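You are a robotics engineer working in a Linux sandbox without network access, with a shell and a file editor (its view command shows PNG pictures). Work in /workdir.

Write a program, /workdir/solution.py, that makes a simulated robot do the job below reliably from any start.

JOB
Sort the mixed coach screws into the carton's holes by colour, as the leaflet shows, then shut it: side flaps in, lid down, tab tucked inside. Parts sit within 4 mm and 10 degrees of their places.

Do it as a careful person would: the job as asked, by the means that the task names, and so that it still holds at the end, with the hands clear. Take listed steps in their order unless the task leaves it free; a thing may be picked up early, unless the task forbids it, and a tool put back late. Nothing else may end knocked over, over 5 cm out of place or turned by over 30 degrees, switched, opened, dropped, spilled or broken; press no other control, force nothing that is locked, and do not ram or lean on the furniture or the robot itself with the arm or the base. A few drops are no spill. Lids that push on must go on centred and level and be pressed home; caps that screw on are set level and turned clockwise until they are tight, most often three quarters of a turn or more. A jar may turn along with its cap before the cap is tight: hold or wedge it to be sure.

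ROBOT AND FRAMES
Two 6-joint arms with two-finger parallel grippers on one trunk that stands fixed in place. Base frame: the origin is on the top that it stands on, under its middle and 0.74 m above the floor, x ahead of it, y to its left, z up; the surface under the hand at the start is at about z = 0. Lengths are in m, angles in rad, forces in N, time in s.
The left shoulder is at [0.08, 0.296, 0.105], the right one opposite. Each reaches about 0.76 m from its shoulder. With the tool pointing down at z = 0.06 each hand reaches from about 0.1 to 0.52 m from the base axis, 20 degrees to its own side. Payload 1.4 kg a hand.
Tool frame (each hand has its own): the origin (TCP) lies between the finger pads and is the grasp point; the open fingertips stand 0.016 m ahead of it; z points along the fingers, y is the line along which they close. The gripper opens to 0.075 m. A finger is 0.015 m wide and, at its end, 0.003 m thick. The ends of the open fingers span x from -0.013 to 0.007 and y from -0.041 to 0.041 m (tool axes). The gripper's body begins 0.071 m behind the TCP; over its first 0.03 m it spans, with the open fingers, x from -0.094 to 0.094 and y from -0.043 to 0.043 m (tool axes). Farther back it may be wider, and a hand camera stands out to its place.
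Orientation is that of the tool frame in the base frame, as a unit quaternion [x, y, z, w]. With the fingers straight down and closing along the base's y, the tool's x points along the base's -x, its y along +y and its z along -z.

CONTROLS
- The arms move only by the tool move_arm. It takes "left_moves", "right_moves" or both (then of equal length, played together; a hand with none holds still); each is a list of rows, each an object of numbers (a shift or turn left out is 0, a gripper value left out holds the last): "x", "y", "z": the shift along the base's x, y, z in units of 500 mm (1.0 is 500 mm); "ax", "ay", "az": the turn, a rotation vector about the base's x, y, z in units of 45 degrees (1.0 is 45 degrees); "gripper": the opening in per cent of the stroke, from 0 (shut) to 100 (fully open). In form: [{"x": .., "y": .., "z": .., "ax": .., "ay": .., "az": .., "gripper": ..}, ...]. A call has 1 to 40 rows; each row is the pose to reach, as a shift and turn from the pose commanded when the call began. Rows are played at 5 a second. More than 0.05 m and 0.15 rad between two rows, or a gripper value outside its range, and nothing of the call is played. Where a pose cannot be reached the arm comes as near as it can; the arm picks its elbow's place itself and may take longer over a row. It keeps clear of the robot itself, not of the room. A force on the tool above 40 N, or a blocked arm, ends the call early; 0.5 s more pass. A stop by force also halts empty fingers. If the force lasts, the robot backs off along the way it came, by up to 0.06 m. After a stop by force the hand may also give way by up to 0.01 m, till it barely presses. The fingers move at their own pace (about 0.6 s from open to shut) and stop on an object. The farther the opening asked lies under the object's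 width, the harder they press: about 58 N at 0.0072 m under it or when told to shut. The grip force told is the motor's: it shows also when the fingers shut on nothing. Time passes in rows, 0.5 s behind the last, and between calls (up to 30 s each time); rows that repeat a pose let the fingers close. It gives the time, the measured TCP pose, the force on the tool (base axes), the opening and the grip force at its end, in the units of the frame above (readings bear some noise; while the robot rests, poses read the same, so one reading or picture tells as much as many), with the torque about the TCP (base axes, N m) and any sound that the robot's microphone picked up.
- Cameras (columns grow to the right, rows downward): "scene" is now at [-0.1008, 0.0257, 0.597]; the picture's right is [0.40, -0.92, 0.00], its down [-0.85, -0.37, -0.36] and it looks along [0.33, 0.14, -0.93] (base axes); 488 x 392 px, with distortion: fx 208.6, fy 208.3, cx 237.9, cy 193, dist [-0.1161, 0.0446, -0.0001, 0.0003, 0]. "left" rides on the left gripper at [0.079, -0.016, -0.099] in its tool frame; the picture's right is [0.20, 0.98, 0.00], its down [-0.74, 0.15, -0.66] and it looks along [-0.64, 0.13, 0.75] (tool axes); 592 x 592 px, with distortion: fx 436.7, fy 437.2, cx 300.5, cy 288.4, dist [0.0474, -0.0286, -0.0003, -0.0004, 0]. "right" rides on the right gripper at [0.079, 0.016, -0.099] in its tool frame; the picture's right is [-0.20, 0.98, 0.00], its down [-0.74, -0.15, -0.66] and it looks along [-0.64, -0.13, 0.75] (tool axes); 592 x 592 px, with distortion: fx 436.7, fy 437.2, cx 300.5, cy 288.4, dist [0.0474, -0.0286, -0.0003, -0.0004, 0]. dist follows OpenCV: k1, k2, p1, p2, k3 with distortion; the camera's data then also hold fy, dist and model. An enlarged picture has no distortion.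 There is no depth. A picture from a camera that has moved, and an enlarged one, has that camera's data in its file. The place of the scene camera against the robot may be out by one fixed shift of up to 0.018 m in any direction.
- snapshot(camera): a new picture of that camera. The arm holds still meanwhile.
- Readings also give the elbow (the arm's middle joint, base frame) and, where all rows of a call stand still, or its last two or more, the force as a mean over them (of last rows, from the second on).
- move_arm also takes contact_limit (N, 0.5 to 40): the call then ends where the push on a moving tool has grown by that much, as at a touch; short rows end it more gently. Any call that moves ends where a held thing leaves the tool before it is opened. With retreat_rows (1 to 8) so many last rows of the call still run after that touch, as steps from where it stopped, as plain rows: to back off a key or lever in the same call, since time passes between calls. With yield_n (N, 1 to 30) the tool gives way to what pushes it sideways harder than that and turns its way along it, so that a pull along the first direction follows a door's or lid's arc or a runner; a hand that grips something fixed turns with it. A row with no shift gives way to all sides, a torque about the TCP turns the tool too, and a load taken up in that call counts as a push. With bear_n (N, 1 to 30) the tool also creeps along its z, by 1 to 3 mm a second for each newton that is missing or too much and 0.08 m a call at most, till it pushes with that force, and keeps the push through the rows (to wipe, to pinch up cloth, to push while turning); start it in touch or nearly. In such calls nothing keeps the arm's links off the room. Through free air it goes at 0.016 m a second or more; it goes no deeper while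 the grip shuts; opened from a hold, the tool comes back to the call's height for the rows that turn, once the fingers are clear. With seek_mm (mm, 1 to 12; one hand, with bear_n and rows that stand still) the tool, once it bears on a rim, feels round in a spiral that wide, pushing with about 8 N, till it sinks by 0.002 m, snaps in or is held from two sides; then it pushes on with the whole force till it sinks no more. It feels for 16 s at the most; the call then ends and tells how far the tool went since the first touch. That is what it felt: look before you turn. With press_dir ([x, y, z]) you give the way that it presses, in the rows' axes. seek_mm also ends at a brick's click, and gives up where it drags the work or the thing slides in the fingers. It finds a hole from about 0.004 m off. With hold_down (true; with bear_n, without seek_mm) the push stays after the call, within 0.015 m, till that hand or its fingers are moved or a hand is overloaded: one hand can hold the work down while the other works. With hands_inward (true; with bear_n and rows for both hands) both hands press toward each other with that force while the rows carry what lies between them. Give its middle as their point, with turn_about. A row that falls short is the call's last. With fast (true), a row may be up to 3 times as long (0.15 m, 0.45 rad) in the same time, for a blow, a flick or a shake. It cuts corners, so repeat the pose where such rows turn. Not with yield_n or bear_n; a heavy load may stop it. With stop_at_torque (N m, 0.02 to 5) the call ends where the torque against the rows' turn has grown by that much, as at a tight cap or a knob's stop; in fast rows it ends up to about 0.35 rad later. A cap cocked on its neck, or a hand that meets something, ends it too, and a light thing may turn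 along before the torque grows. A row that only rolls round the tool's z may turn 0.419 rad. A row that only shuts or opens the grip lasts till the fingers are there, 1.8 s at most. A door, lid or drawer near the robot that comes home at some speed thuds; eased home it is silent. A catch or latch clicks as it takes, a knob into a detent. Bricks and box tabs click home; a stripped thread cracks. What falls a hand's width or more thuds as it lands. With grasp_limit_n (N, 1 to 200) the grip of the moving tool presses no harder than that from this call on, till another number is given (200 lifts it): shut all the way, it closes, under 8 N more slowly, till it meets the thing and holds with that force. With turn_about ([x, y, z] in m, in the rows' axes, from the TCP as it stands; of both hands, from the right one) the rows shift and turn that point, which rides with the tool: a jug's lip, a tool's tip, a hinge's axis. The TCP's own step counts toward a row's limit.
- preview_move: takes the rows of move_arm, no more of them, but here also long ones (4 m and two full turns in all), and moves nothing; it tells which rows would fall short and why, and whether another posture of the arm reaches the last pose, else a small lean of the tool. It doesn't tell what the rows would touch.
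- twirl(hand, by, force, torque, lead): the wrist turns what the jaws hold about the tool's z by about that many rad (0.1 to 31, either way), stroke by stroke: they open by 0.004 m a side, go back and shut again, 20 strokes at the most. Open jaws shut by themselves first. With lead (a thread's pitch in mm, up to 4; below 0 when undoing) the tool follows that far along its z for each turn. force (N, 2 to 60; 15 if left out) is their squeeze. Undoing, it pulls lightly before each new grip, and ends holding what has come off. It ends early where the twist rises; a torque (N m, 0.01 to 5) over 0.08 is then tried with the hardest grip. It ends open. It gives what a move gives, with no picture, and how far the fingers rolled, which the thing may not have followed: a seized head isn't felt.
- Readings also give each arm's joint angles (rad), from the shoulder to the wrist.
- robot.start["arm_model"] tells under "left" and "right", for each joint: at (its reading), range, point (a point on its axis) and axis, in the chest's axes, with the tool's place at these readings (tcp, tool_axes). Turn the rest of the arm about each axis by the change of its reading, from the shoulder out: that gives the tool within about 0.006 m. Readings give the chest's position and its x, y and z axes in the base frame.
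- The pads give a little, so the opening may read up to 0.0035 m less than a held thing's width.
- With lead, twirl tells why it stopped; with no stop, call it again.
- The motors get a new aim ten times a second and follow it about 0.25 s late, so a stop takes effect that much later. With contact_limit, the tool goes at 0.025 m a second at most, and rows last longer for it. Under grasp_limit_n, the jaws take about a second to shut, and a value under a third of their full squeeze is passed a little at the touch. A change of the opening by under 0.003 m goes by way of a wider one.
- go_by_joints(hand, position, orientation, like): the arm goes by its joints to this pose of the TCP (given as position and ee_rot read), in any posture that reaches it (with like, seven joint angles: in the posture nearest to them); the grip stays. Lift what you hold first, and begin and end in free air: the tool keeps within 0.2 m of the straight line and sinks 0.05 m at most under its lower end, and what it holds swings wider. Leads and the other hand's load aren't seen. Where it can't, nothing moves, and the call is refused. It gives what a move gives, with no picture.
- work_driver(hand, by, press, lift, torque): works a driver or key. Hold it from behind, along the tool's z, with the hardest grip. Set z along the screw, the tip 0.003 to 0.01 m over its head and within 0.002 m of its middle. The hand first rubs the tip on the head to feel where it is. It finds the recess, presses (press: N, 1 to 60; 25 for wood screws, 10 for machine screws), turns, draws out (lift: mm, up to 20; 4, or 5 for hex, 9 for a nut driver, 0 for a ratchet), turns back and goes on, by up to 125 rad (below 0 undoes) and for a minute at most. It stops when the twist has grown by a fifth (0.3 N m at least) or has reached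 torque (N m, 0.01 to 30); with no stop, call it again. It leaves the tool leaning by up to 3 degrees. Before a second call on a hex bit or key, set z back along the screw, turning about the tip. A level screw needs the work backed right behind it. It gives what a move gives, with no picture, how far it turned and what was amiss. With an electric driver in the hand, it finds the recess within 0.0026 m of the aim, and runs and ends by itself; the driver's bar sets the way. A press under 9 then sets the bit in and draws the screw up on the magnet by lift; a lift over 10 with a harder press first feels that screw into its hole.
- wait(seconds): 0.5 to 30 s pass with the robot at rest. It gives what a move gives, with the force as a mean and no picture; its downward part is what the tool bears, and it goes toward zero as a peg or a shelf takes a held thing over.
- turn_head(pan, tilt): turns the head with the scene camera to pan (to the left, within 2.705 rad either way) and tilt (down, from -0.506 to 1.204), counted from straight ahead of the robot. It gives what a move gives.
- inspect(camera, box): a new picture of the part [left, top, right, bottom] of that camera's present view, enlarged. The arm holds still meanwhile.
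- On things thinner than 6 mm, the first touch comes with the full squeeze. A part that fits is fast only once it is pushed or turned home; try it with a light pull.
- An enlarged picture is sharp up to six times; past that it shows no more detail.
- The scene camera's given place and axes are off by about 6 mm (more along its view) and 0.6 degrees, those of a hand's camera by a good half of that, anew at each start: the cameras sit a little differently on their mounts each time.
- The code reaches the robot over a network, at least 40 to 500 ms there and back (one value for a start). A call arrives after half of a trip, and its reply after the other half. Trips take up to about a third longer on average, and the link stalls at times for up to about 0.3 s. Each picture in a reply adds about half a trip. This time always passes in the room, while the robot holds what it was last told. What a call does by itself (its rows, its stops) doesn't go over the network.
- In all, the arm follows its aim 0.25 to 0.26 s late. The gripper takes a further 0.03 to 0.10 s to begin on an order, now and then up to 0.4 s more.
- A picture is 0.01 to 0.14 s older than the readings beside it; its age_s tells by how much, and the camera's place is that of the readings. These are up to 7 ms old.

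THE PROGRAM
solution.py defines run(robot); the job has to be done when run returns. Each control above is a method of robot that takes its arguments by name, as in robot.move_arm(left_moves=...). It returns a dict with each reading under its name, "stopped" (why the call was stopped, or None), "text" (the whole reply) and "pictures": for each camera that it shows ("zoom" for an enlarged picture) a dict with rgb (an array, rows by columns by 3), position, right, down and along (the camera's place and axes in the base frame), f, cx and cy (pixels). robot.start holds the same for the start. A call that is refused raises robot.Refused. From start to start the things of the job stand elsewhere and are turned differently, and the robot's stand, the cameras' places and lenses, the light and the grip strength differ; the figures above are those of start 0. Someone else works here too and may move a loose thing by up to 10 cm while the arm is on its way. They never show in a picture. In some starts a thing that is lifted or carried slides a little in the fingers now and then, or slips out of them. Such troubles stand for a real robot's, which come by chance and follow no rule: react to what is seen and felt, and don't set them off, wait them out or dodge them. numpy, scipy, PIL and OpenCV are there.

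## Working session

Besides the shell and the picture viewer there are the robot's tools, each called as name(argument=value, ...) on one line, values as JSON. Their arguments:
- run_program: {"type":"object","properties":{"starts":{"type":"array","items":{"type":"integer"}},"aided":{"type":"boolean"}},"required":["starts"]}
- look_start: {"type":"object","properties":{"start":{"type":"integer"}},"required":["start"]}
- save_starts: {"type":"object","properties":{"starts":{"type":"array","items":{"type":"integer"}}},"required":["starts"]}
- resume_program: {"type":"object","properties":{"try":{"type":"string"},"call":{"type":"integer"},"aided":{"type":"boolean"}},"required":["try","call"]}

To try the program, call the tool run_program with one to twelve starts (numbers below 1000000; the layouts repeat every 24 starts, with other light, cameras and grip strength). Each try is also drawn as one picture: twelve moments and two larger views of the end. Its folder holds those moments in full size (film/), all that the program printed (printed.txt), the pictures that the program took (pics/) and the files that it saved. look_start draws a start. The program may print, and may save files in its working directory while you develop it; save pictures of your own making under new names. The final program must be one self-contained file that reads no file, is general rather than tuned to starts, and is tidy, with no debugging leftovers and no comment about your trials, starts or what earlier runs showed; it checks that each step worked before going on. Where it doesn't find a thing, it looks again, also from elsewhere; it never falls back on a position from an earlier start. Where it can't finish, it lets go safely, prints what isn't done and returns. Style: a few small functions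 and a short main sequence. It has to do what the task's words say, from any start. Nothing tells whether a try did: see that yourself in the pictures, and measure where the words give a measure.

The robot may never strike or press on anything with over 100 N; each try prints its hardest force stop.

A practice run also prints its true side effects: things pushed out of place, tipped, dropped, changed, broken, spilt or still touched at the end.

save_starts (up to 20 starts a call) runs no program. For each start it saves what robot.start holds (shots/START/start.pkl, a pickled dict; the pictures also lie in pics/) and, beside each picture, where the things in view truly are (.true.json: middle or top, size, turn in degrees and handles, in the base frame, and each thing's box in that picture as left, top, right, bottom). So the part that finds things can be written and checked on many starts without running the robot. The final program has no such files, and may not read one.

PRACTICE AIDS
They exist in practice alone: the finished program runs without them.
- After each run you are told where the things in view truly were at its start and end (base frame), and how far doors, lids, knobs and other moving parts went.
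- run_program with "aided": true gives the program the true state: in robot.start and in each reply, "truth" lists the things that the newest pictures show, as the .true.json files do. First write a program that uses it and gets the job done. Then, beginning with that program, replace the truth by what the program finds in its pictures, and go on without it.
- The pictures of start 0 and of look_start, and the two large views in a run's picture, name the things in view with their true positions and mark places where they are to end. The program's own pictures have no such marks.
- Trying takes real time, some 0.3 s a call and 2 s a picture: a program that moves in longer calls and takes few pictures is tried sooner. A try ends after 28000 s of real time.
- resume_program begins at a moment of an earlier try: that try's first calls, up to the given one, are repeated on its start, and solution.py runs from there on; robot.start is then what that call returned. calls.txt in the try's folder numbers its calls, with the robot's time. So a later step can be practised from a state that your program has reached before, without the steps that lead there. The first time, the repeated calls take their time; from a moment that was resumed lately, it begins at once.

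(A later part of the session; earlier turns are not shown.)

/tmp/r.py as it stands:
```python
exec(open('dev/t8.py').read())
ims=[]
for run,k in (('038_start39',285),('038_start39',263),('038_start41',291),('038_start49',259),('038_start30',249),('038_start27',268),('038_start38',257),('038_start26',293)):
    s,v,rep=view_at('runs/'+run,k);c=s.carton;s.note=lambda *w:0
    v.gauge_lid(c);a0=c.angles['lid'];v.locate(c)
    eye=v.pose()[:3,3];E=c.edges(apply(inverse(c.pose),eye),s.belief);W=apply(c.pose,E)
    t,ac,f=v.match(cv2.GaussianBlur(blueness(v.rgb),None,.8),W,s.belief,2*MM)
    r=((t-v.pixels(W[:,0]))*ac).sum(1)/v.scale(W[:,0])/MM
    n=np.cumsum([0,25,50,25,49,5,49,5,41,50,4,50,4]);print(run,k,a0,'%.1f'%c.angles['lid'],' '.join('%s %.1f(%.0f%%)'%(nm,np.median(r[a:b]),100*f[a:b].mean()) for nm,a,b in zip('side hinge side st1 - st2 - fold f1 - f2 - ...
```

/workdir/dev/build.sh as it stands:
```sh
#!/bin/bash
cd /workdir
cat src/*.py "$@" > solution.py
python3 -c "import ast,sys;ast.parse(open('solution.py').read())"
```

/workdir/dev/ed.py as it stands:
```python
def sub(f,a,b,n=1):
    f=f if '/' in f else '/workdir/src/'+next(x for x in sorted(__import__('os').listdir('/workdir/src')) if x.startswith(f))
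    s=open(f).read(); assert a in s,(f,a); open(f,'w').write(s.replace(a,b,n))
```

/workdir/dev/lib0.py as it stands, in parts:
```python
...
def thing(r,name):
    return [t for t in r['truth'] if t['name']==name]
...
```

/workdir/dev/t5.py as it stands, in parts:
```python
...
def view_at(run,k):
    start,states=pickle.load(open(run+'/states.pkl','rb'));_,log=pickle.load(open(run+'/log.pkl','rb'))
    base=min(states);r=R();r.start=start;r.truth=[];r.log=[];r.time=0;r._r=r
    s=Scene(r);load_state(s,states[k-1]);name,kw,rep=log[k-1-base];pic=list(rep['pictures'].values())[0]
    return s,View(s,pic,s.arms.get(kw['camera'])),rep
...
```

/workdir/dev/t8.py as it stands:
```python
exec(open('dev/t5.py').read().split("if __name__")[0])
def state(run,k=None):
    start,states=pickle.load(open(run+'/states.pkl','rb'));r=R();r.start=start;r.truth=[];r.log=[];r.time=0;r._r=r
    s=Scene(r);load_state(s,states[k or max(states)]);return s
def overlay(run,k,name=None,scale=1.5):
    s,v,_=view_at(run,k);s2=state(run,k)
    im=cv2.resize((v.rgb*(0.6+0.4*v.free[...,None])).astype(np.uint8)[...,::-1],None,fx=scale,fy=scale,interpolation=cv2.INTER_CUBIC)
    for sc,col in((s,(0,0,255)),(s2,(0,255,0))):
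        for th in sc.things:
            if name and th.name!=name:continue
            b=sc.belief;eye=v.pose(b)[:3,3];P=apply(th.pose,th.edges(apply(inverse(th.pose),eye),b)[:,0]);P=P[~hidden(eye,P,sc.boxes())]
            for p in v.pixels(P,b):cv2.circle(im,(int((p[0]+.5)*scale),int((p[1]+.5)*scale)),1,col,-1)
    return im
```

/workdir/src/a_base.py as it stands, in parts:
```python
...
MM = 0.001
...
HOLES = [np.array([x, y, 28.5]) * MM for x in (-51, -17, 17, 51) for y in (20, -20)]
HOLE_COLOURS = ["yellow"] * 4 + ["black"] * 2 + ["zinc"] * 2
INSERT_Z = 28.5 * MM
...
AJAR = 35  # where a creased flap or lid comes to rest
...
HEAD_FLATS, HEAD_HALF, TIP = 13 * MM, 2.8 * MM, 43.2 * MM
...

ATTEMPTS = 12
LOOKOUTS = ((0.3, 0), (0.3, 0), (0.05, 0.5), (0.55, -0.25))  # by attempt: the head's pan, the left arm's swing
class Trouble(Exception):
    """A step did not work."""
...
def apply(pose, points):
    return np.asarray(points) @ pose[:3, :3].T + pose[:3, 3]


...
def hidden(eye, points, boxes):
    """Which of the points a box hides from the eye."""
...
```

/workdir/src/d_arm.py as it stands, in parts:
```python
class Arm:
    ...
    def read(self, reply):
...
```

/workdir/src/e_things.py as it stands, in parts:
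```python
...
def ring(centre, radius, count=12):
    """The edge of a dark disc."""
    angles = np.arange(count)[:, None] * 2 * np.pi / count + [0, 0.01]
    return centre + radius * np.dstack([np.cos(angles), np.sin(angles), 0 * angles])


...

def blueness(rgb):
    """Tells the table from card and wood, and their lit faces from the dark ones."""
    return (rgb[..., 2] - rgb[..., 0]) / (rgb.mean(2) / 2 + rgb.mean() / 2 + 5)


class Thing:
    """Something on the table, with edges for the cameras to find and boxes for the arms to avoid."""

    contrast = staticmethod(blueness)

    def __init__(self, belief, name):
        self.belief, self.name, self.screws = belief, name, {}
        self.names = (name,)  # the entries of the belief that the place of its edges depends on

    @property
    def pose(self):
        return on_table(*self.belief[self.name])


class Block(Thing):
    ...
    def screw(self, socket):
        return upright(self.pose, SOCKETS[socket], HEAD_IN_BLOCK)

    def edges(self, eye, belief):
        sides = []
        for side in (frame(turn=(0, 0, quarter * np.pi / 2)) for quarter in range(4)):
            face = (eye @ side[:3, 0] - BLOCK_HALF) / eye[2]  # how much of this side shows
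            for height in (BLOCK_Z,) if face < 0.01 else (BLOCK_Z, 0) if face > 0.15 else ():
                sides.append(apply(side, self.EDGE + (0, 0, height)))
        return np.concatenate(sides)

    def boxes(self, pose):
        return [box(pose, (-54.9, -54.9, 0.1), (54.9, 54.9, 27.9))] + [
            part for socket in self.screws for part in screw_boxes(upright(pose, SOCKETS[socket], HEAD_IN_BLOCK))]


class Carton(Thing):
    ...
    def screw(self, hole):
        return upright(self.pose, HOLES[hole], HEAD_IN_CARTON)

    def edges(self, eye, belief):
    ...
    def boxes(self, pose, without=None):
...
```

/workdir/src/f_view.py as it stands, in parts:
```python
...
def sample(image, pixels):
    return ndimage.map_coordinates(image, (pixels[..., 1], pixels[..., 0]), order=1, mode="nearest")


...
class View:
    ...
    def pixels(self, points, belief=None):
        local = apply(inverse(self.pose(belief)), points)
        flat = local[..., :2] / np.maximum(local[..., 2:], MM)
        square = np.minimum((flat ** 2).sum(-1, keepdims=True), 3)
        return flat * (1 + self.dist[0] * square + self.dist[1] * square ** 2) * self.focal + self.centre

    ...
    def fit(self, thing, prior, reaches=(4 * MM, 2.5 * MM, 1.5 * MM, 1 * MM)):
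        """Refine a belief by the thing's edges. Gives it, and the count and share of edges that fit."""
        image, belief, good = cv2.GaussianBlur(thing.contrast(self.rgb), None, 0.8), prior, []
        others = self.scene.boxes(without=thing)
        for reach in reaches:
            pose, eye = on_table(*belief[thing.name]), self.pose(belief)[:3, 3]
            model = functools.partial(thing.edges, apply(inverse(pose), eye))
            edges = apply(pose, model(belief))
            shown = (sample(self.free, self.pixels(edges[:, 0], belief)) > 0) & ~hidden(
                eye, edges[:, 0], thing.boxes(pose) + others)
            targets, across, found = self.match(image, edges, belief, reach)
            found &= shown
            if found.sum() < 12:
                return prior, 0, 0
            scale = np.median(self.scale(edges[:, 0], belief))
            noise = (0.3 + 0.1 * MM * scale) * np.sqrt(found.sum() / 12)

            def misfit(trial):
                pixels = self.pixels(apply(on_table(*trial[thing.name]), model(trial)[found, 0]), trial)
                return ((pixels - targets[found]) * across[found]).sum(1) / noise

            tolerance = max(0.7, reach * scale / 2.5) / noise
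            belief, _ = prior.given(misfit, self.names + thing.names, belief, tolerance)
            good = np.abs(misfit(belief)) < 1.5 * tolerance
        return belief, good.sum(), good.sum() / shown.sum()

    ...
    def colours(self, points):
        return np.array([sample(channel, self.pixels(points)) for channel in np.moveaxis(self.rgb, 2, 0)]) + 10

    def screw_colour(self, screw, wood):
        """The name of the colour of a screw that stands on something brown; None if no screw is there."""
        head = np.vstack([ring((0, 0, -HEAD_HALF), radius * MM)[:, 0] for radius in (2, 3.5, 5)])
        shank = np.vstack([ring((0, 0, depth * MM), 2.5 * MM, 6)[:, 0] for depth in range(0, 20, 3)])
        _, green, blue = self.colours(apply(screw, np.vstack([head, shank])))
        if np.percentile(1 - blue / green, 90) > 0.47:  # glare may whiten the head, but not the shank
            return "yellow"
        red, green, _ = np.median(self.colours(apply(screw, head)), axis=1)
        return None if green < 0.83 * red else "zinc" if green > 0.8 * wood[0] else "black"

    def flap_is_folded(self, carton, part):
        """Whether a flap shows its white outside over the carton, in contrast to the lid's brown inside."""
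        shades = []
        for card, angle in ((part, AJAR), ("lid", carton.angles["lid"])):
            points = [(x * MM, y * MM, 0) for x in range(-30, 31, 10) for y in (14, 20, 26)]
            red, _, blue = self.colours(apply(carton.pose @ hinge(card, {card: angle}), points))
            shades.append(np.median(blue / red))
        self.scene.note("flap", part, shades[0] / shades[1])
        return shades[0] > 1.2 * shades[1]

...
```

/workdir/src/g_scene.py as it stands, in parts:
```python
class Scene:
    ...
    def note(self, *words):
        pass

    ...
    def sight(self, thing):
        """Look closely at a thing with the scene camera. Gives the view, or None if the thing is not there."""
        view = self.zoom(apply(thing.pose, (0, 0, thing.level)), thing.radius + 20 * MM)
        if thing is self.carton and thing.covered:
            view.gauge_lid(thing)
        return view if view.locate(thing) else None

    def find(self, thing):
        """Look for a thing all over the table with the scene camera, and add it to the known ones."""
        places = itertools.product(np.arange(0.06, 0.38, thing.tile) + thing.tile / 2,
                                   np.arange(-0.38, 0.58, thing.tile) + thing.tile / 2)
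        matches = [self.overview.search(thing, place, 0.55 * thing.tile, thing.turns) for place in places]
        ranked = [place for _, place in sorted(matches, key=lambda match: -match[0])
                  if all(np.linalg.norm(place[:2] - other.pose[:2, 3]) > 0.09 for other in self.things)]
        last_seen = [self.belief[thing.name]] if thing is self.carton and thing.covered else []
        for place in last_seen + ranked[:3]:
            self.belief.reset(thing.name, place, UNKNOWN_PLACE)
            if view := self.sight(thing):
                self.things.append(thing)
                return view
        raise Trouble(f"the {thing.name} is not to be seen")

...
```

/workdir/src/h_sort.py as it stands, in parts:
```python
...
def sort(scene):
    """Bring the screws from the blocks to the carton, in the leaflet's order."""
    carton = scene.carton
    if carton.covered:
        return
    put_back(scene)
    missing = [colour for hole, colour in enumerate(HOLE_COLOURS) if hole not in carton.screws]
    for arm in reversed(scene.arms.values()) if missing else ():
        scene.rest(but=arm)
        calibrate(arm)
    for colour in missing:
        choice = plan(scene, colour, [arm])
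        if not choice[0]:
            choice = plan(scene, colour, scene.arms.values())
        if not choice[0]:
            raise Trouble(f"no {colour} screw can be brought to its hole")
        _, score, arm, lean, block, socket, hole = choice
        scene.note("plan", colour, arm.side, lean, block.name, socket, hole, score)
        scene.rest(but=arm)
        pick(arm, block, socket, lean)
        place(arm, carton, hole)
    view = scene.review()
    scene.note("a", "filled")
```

```bash
cd /workdir && python3 - <<'E'
exec(open('/workdir/dev/ed.py').read())
sub('e','    contrast = staticmethod(blueness)\n','    contrast, covered = staticmethod(blueness), False\n')
sub('f','''            shown = (sample(self.free, self.pixels(edges[:, 0], belief)) > 0) & ~hidden(
                eye, edges[:, 0], thing.boxes(pose) + others)
''','''            screens = others if thing.covered else others + thing.boxes(pose)
            shown = (sample(self.free, self.pixels(edges[:, 0], belief)) > 0) & ~hidden(eye, edges[:, 0], screens)
''')
sub('g','if thing is self.carton and thing.covered:','if thing.covered:')
sub('g','if thing is self.carton and thing.covered else','if thing.covered else')
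E
python3 /tmp/r.py; grep -h "TEXT\|STOP" runs/038_start{26,27,29,30,33}/notes.txt | sort | uniq -c; grep -h " a -\|lid seen" runs/038_start26/notes.txt | cut -c1-150 | head -13;  grep -h " a -\|lid seen" runs/038_start40/notes.txt | cut -c1-150 | head -13
```

```text
038_start39 285 8.0 1.8 side 1.3(100%) hinge 2.7(32%) side 0.9(100%) st1 0.0(100%) st2 0.0(100%) fold 0.0(100%) f1 0.0(100%) f2 0.4(58%)
038_start39 263 0.0 0.1 side 0.3(80%) hinge 1.0(42%) side 0.3(96%) st1 -0.1(100%) st2 0.3(100%) fold 0.1(100%) f1 0.0(100%) f2 0.3(100%)
038_start41 291 4.0 -0.1 side 0.3(80%) hinge 0.4(100%) side 0.6(100%) st1 -0.3(100%) st2 0.3(100%) fold 0.0(98%) f1 -0.1(100%) f2 0.1(98%)
038_start49 259 4.0 -0.0 side 0.3(100%) hinge 0.6(100%) side 0.3(88%) st1 -0.2(100%) st2 0.3(100%) fold 0.0(100%) f1 0.0(100%) f2 0.1(94%)
038_start30 249 4.0 -0.3 side 0.3(72%) hinge 0.4(100%) side 0.8(100%) st1 -0.3(100%) st2 0.3(100%) fold 0.1(78%) f1 -0.1(100%) f2 0.1(92%)
038_start27 268 0.0 -0.1 side 0.3(76%) hinge 0.3(100%) side 0.3(100%) st1 -0.3(100%) st2 0.3(100%) fold 0.1(100%) f1 0.0(100%) f2 0.3(100%)
038_start38 257 8.0 0.0 side 0.2(92%) hinge 0.5(100%) side 0.1(96%) st1 -0.2(100%) st2 0.3(100%) fold 0.1(66%) f1 0.0(100%) f2 0.1(98%)
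038_start26 293 0.0 0.1 side 0.0(80%) hinge 0.3(100%) side 0.1(68%) st1 -0.3(100%) st2 0.4(100%) fold 0.1(100%) f1 0.0(100%) f2 0.3(100%)
     16    TEXT heard: thud
      6    TEXT heard: thud, thud
      3    TEXT heard: thud, thud, thud, thud
#248 t422 a lid seen 32.6 C[183 184] -78.0 L 12.9 R 12.9 lid 32.4 tab 35.6
#254 t438 a -59 13 76 [1.2 1.4 0.3] C[183 184] -78.0 L 9.1 R 9.1 lid 22.8 tab 35.6
#255 t439 a -52 16 75.5 [-0.8 -1.8 -1.3] C[183 184] -78.0 L 11.5 R 11.5 lid 29.1 tab 35.6
#256 t440 a -46 19 75 [-1.2 -0.7  0.1] C[183 184] -78.0 L 12.2 R 12.2 lid 30.9 tab 35.6
#257 t442 a -37.5 21 75 [-0.7 -1.5 -0.4] C[182 184] -79.0 L 14.8 R 14.8 lid 36.6 tab 15.9
#258 t443 a -37.5 21 68 [-0.5 -0.7  1.1] C[182 184] -79.0 L 14.5 R 14.5 lid 36.0 tab -3.4
#259 t445 a -37.5 21 56 [-1.4 -2.2  4.3] C[184 184] -79.0 tilt 4 L 9.5 R 9.5 lid 24.0 tab -15.0
#260 t447 a -39.5 21 51 [-0.6 -1.1  7.5] C[185 185] -78.0 tilt 2 L 8.0 R 8.0 lid 19.8 tab -15.0
#261 t448 a -42.5 21 46 [-0.2 -2.4  8.3] C[186 185] -78.0 tilt 1 L 6.6 R 6.6 lid 15.7 tab -14.5
#262 t449 a -47 21 46 [-0.6 -1.6  6.9] C[186 185] -78.0 L 5.4 R 5.4 lid 11.9 tab -6.0
#263 t451 a -47 21 62 [ 1.  -0.9  0.8] C[186 185] -78.0 L 5.7 R 5.7 lid 12.7 tab -5.8
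#264 t454 a -50 21 120 [-0.5 -1.3 -1. ] C[186 184] -77.0 L 12.8 R 12.8 lid 32.1 tab 26.9
#266 t459 a lid seen 32.4 C[186 184] -77.0 L 12.8 R 12.8 lid 32.1 tab 26.9
#234 t544 a lid seen 33.2 C[199 158] -112.0 L 13.3 R 13.3 lid 33.3 tab 34.7
#240 t562 a -59 13 76 [0.2 0.4 0.4] C[199 158] -112.0 L 10.8 R 10.8 lid 27.4 tab 34.7
#241 t564 a -52 16 75.5 [1.3 0.6 0.3] C[199 158] -112.0 L 9.4 R 9.4 lid 23.5 tab 34.7
#242 t565 a -46 19 75 [0.3 0.9 0.1] C[199 158] -112.0 L 9.1 R 9.1 lid 22.9 tab 31.0
#243 t567 a -37.5 21 75 [-0.2  0.4  0.2] C[201 157] -111.0 L 10.6 R 10.6 lid 26.9 tab 7.4
#244 t568 a -37.5 21 68 [0.1 3.1 2.1] C[201 157] -111.0 L 9.0 R 9.0 lid 22.6 tab 1.5
#245 t571 a -37.5 21 56 [-1.3  0.2  5.8] C[201 157] -111.0 L 4.3 R 4.3 lid 8.3 tab 3.3
#246 t573 a -39.5 21 51 [-0.5  0.5  1.8] C[202 157] -111.0 L 1.7 R 1.7 lid 0.6 tab 54.0
#247 t575 a -42.5 21 46 [-0.3  1.4  4.8] C[202 157] -111.0 L 1.6 R 1.6 lid 0.2 tab 59.3
#248 t577 a -47 21 46 [ 0.3 -0.7  2.7] C[203 157] -111.0 L 1.6 R 1.6 lid 0.1 tab 60.5
#249 t579 a -47 21 62 [-0.3 -1.1  0.1] C[203 157] -111.0 L 3.7 R 3.7 lid 6.3 tab 41.3
#250 t582 a -50 21 120 [-0.6 -1.1 -1.2] C[203 157] -111.0 L 8.7 R 8.7 lid 21.8 tab 41.0
#252 t587 a lid seen 21.2 C[203 157] -111.0 L 8.7 R 8.7 lid 21.8 tab 41.0
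```

```bash
cd /workdir && cat > /tmp/r.py <<'E'
exec(open('dev/t8.py').read())
import re,collections
F=collections.defaultdict(list)
for run in sorted(glob.glob('runs/038_*')):
    t=open(run+'/notes.txt').read()
    ks=[(int(k),1) for k in re.findall(r'#(\d+) t\d+ a filled',t)[:1]]+[(int(k),0) for k in re.findall(r'#(\d+) t\d+ locate scene camera carton',t)[:1]]
    for k,full in ks:
        s,v,rep=view_at(run,k);s2=state(run,k);v.scene=s2;c=s2.carton
        card=np.median(v.colours(apply(c.pose,[(x*MM,y*MM,INSERT_Z) for x in (-34,0,34) for y in (-14,14,30)])),axis=1)
        for h in range(8):
            sc=c.screw(h)
            head = np.vstack([ring((0, 0, -HEAD_HALF), radius * MM)[:, 0] for radius in (2, 3.5, 5)])
            shank = np.vstack([ring((0, 0, depth * MM), 2.5 * MM, 6)[:, 0] for depth in range(0, 20, 3)])
            _,g,b=v.colours(apply(sc,np.vstack([head,shank])));y=np.percentile(1-b/g,90)
            r,g,b=np.median(v.colours(apply(sc,head)),axis=1)
            F[HOLE_COLOURS[h] if full else 'none'].append((y,g/r,g/card[0],1-b/g,b/card[2],(b/r)/(card[2]/card[0])))
for k,a in F.items():
    a=np.array(a);print(k,len(a),'min',a.min(0),'max',a.max(0))
E
python3 /tmp/r.py
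```

```text
yellow 44 min [0.5  0.75 0.97 0.15 0.62 0.48] max [0.8  1.   1.53 0.63 2.03 1.32]
black 22 min [0.17 0.87 0.3  0.03 0.47 1.34] max [0.31 0.98 0.47 0.17 0.69 1.41]
zinc 22 min [ 0.06  0.99  1.21 -0.    1.78  1.46] max [0.28 1.02 1.58 0.04 2.48 1.83]
none 96 min [0.35 0.78 0.68 0.19 0.83 0.95] max [0.61 0.88 0.93 0.35 1.06 1.03]
```

```bash
cd /workdir && cat > /tmp/r.py <<'E'
exec(open('dev/t8.py').read())
import re,collections
F=collections.defaultdict(list);ims=[]
for run in sorted(glob.glob('runs/038_*')):
    t=open(run+'/notes.txt').read()
    ks=[(int(k),1) for k in re.findall(r'#(\d+) t\d+ a filled',t)[:1]]+[(int(k),0) for k in re.findall(r'#(\d+) t\d+ locate scene camera carton',t)[:1]]
    for k,full in ks:
        s,v,rep=view_at(run,k);s2=state(run,k);v.scene=s2;c=s2.carton
        card=np.median(v.colours(apply(c.pose,[(x*MM,y*MM,INSERT_Z) for x in (-34,0,34) for y in (-14,14,30)])),axis=1)
        if full and len(ims)<4:ims.append(v.rgb.astype(np.uint8)[...,::-1])
        for h in range(8):
            sc=c.screw(h)
            head = np.vstack([ring((0, 0, -HEAD_HALF), radius * MM)[:, 0] for radius in (2, 3.5, 5)])
            L=np.log(v.colours(apply(sc,head))/card[:,None])
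            F[HOLE_COLOURS[h] if full else 'none'].append((np.median(np.abs(L).max(0)),np.median(np.abs(L[2]-L[0])),np.median(np.linalg.norm(L-0.6*L.mean(0),axis=0))))
for k,a in F.items():
    a=np.array(a);print(k,len(a),'min',a.min(0),'max',a.max(0))
cv2.imwrite('dev/v.png',np.hstack(ims[:3]))
E
python3 /tmp/r.py
```

```text
yellow 44 min [0.24 0.03 0.24] max [0.71 0.73 0.56]
black 22 min [0.7  0.29 0.45] max [1.07 0.35 0.68]
zinc 22 min [0.58 0.38 0.38] max [0.91 0.6  0.59]
none 96 min [0.01 0.   0.01] max [0.2  0.04 0.13]
```

```bash
cd /workdir && python3 - <<'E'
exec(open('/workdir/dev/ed.py').read())
sub('f','''        head = np.vstack([ring((0, 0, -HEAD_HALF), radius * MM)[:, 0] for radius in (2, 3.5, 5)])
        shank = np.vstack([ring((0, 0, depth * MM), 2.5 * MM, 6)[:, 0] for depth in range(0, 20, 3)])
        _, green, blue = self.colours(apply(screw, np.vstack([head, shank])))
''','''        _, green, blue = self.colours(apply(screw, np.vstack([HEAD_SPOTS, SHANK_SPOTS])))
''')
sub('f','apply(screw, head)), axis=1)','apply(screw, HEAD_SPOTS)), axis=1)')
sub('e','''

def blueness(''','''# Where the colour of a screw and of the carton's insert is read.
HEAD_SPOTS = np.vstack([ring((0, 0, -HEAD_HALF), radius * MM)[:, 0] for radius in (2, 3.5, 5)])
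SHANK_SPOTS = np.vstack([ring((0, 0, depth * MM), 2.5 * MM, 6)[:, 0] for depth in range(0, 20, 3)])
INSERT_SPOTS = np.array([(x * MM, y * MM, INSERT_Z) for x in (-34, 0, 34) for y in (-14, 14, 30)])


def blueness(''')
sub('f','''    def flap_is_folded(''','''    def hole_is_filled(self, carton, hole):
        """Whether something other than the insert shows where the head of a screw belongs."""
        insert = np.median(self.colours(apply(carton.pose, INSERT_SPOTS)), axis=1, keepdims=True)
        change = np.log(self.colours(apply(carton.screw(hole), HEAD_SPOTS)) / insert)
        self.scene.note("filled", hole, np.median(np.linalg.norm(change - 0.6 * change.mean(0), axis=0)))
        return np.median(np.linalg.norm(change - 0.6 * change.mean(0), axis=0)) > 0.15

    def flap_is_folded(''')
sub('h','''    if carton.covered:
        return
''','''    if min(carton.flaps.values()) <= AJAR:
        return
''')
sub('h','''    scene.note("a", "filled")
''','''    scene.note("a", "filled")
    carton.screws = {hole: colour for hole, colour in carton.screws.items() if view.hole_is_filled(carton, hole)}
    if len(carton.screws) < len(HOLES):
        raise Trouble("a hole of the carton is empty")
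''')
sub('h','''    carton.screws = {hole: colour for hole, colour in carton.screws.items() if view.hole_is_filled(carton, hole)}
    if len(carton.screws) < len(HOLES):
''','''    if not all(view.hole_is_filled(carton, hole) for hole in range(len(HOLES))):
''')
sub('a','ATTEMPTS = 12','ATTEMPTS = 10')
E
sed -n '/^TAB_FOLD/,/^def blueness/p' src/e_things.py; dev/build.sh dev/dbg.py
```

```text
TAB_FOLD, TAB_EDGE = trace([(-62, 86, 1), (62, 86, 1)]), trace([(-62, 95.6, -12), (62, 95.6, -12)])
# Where the colour of a screw and of the carton's insert is read.
HEAD_SPOTS = np.vstack([ring((0, 0, -HEAD_HALF), radius * MM)[:, 0] for radius in (2, 3.5, 5)])
SHANK_SPOTS = np.vstack([ring((0, 0, depth * MM), 2.5 * MM, 6)[:, 0] for depth in range(0, 20, 3)])
INSERT_SPOTS = np.array([(x * MM, y * MM, INSERT_Z) for x in (-34, 0, 34) for y in (-14, 14, 30)])


def blueness(rgb):
```

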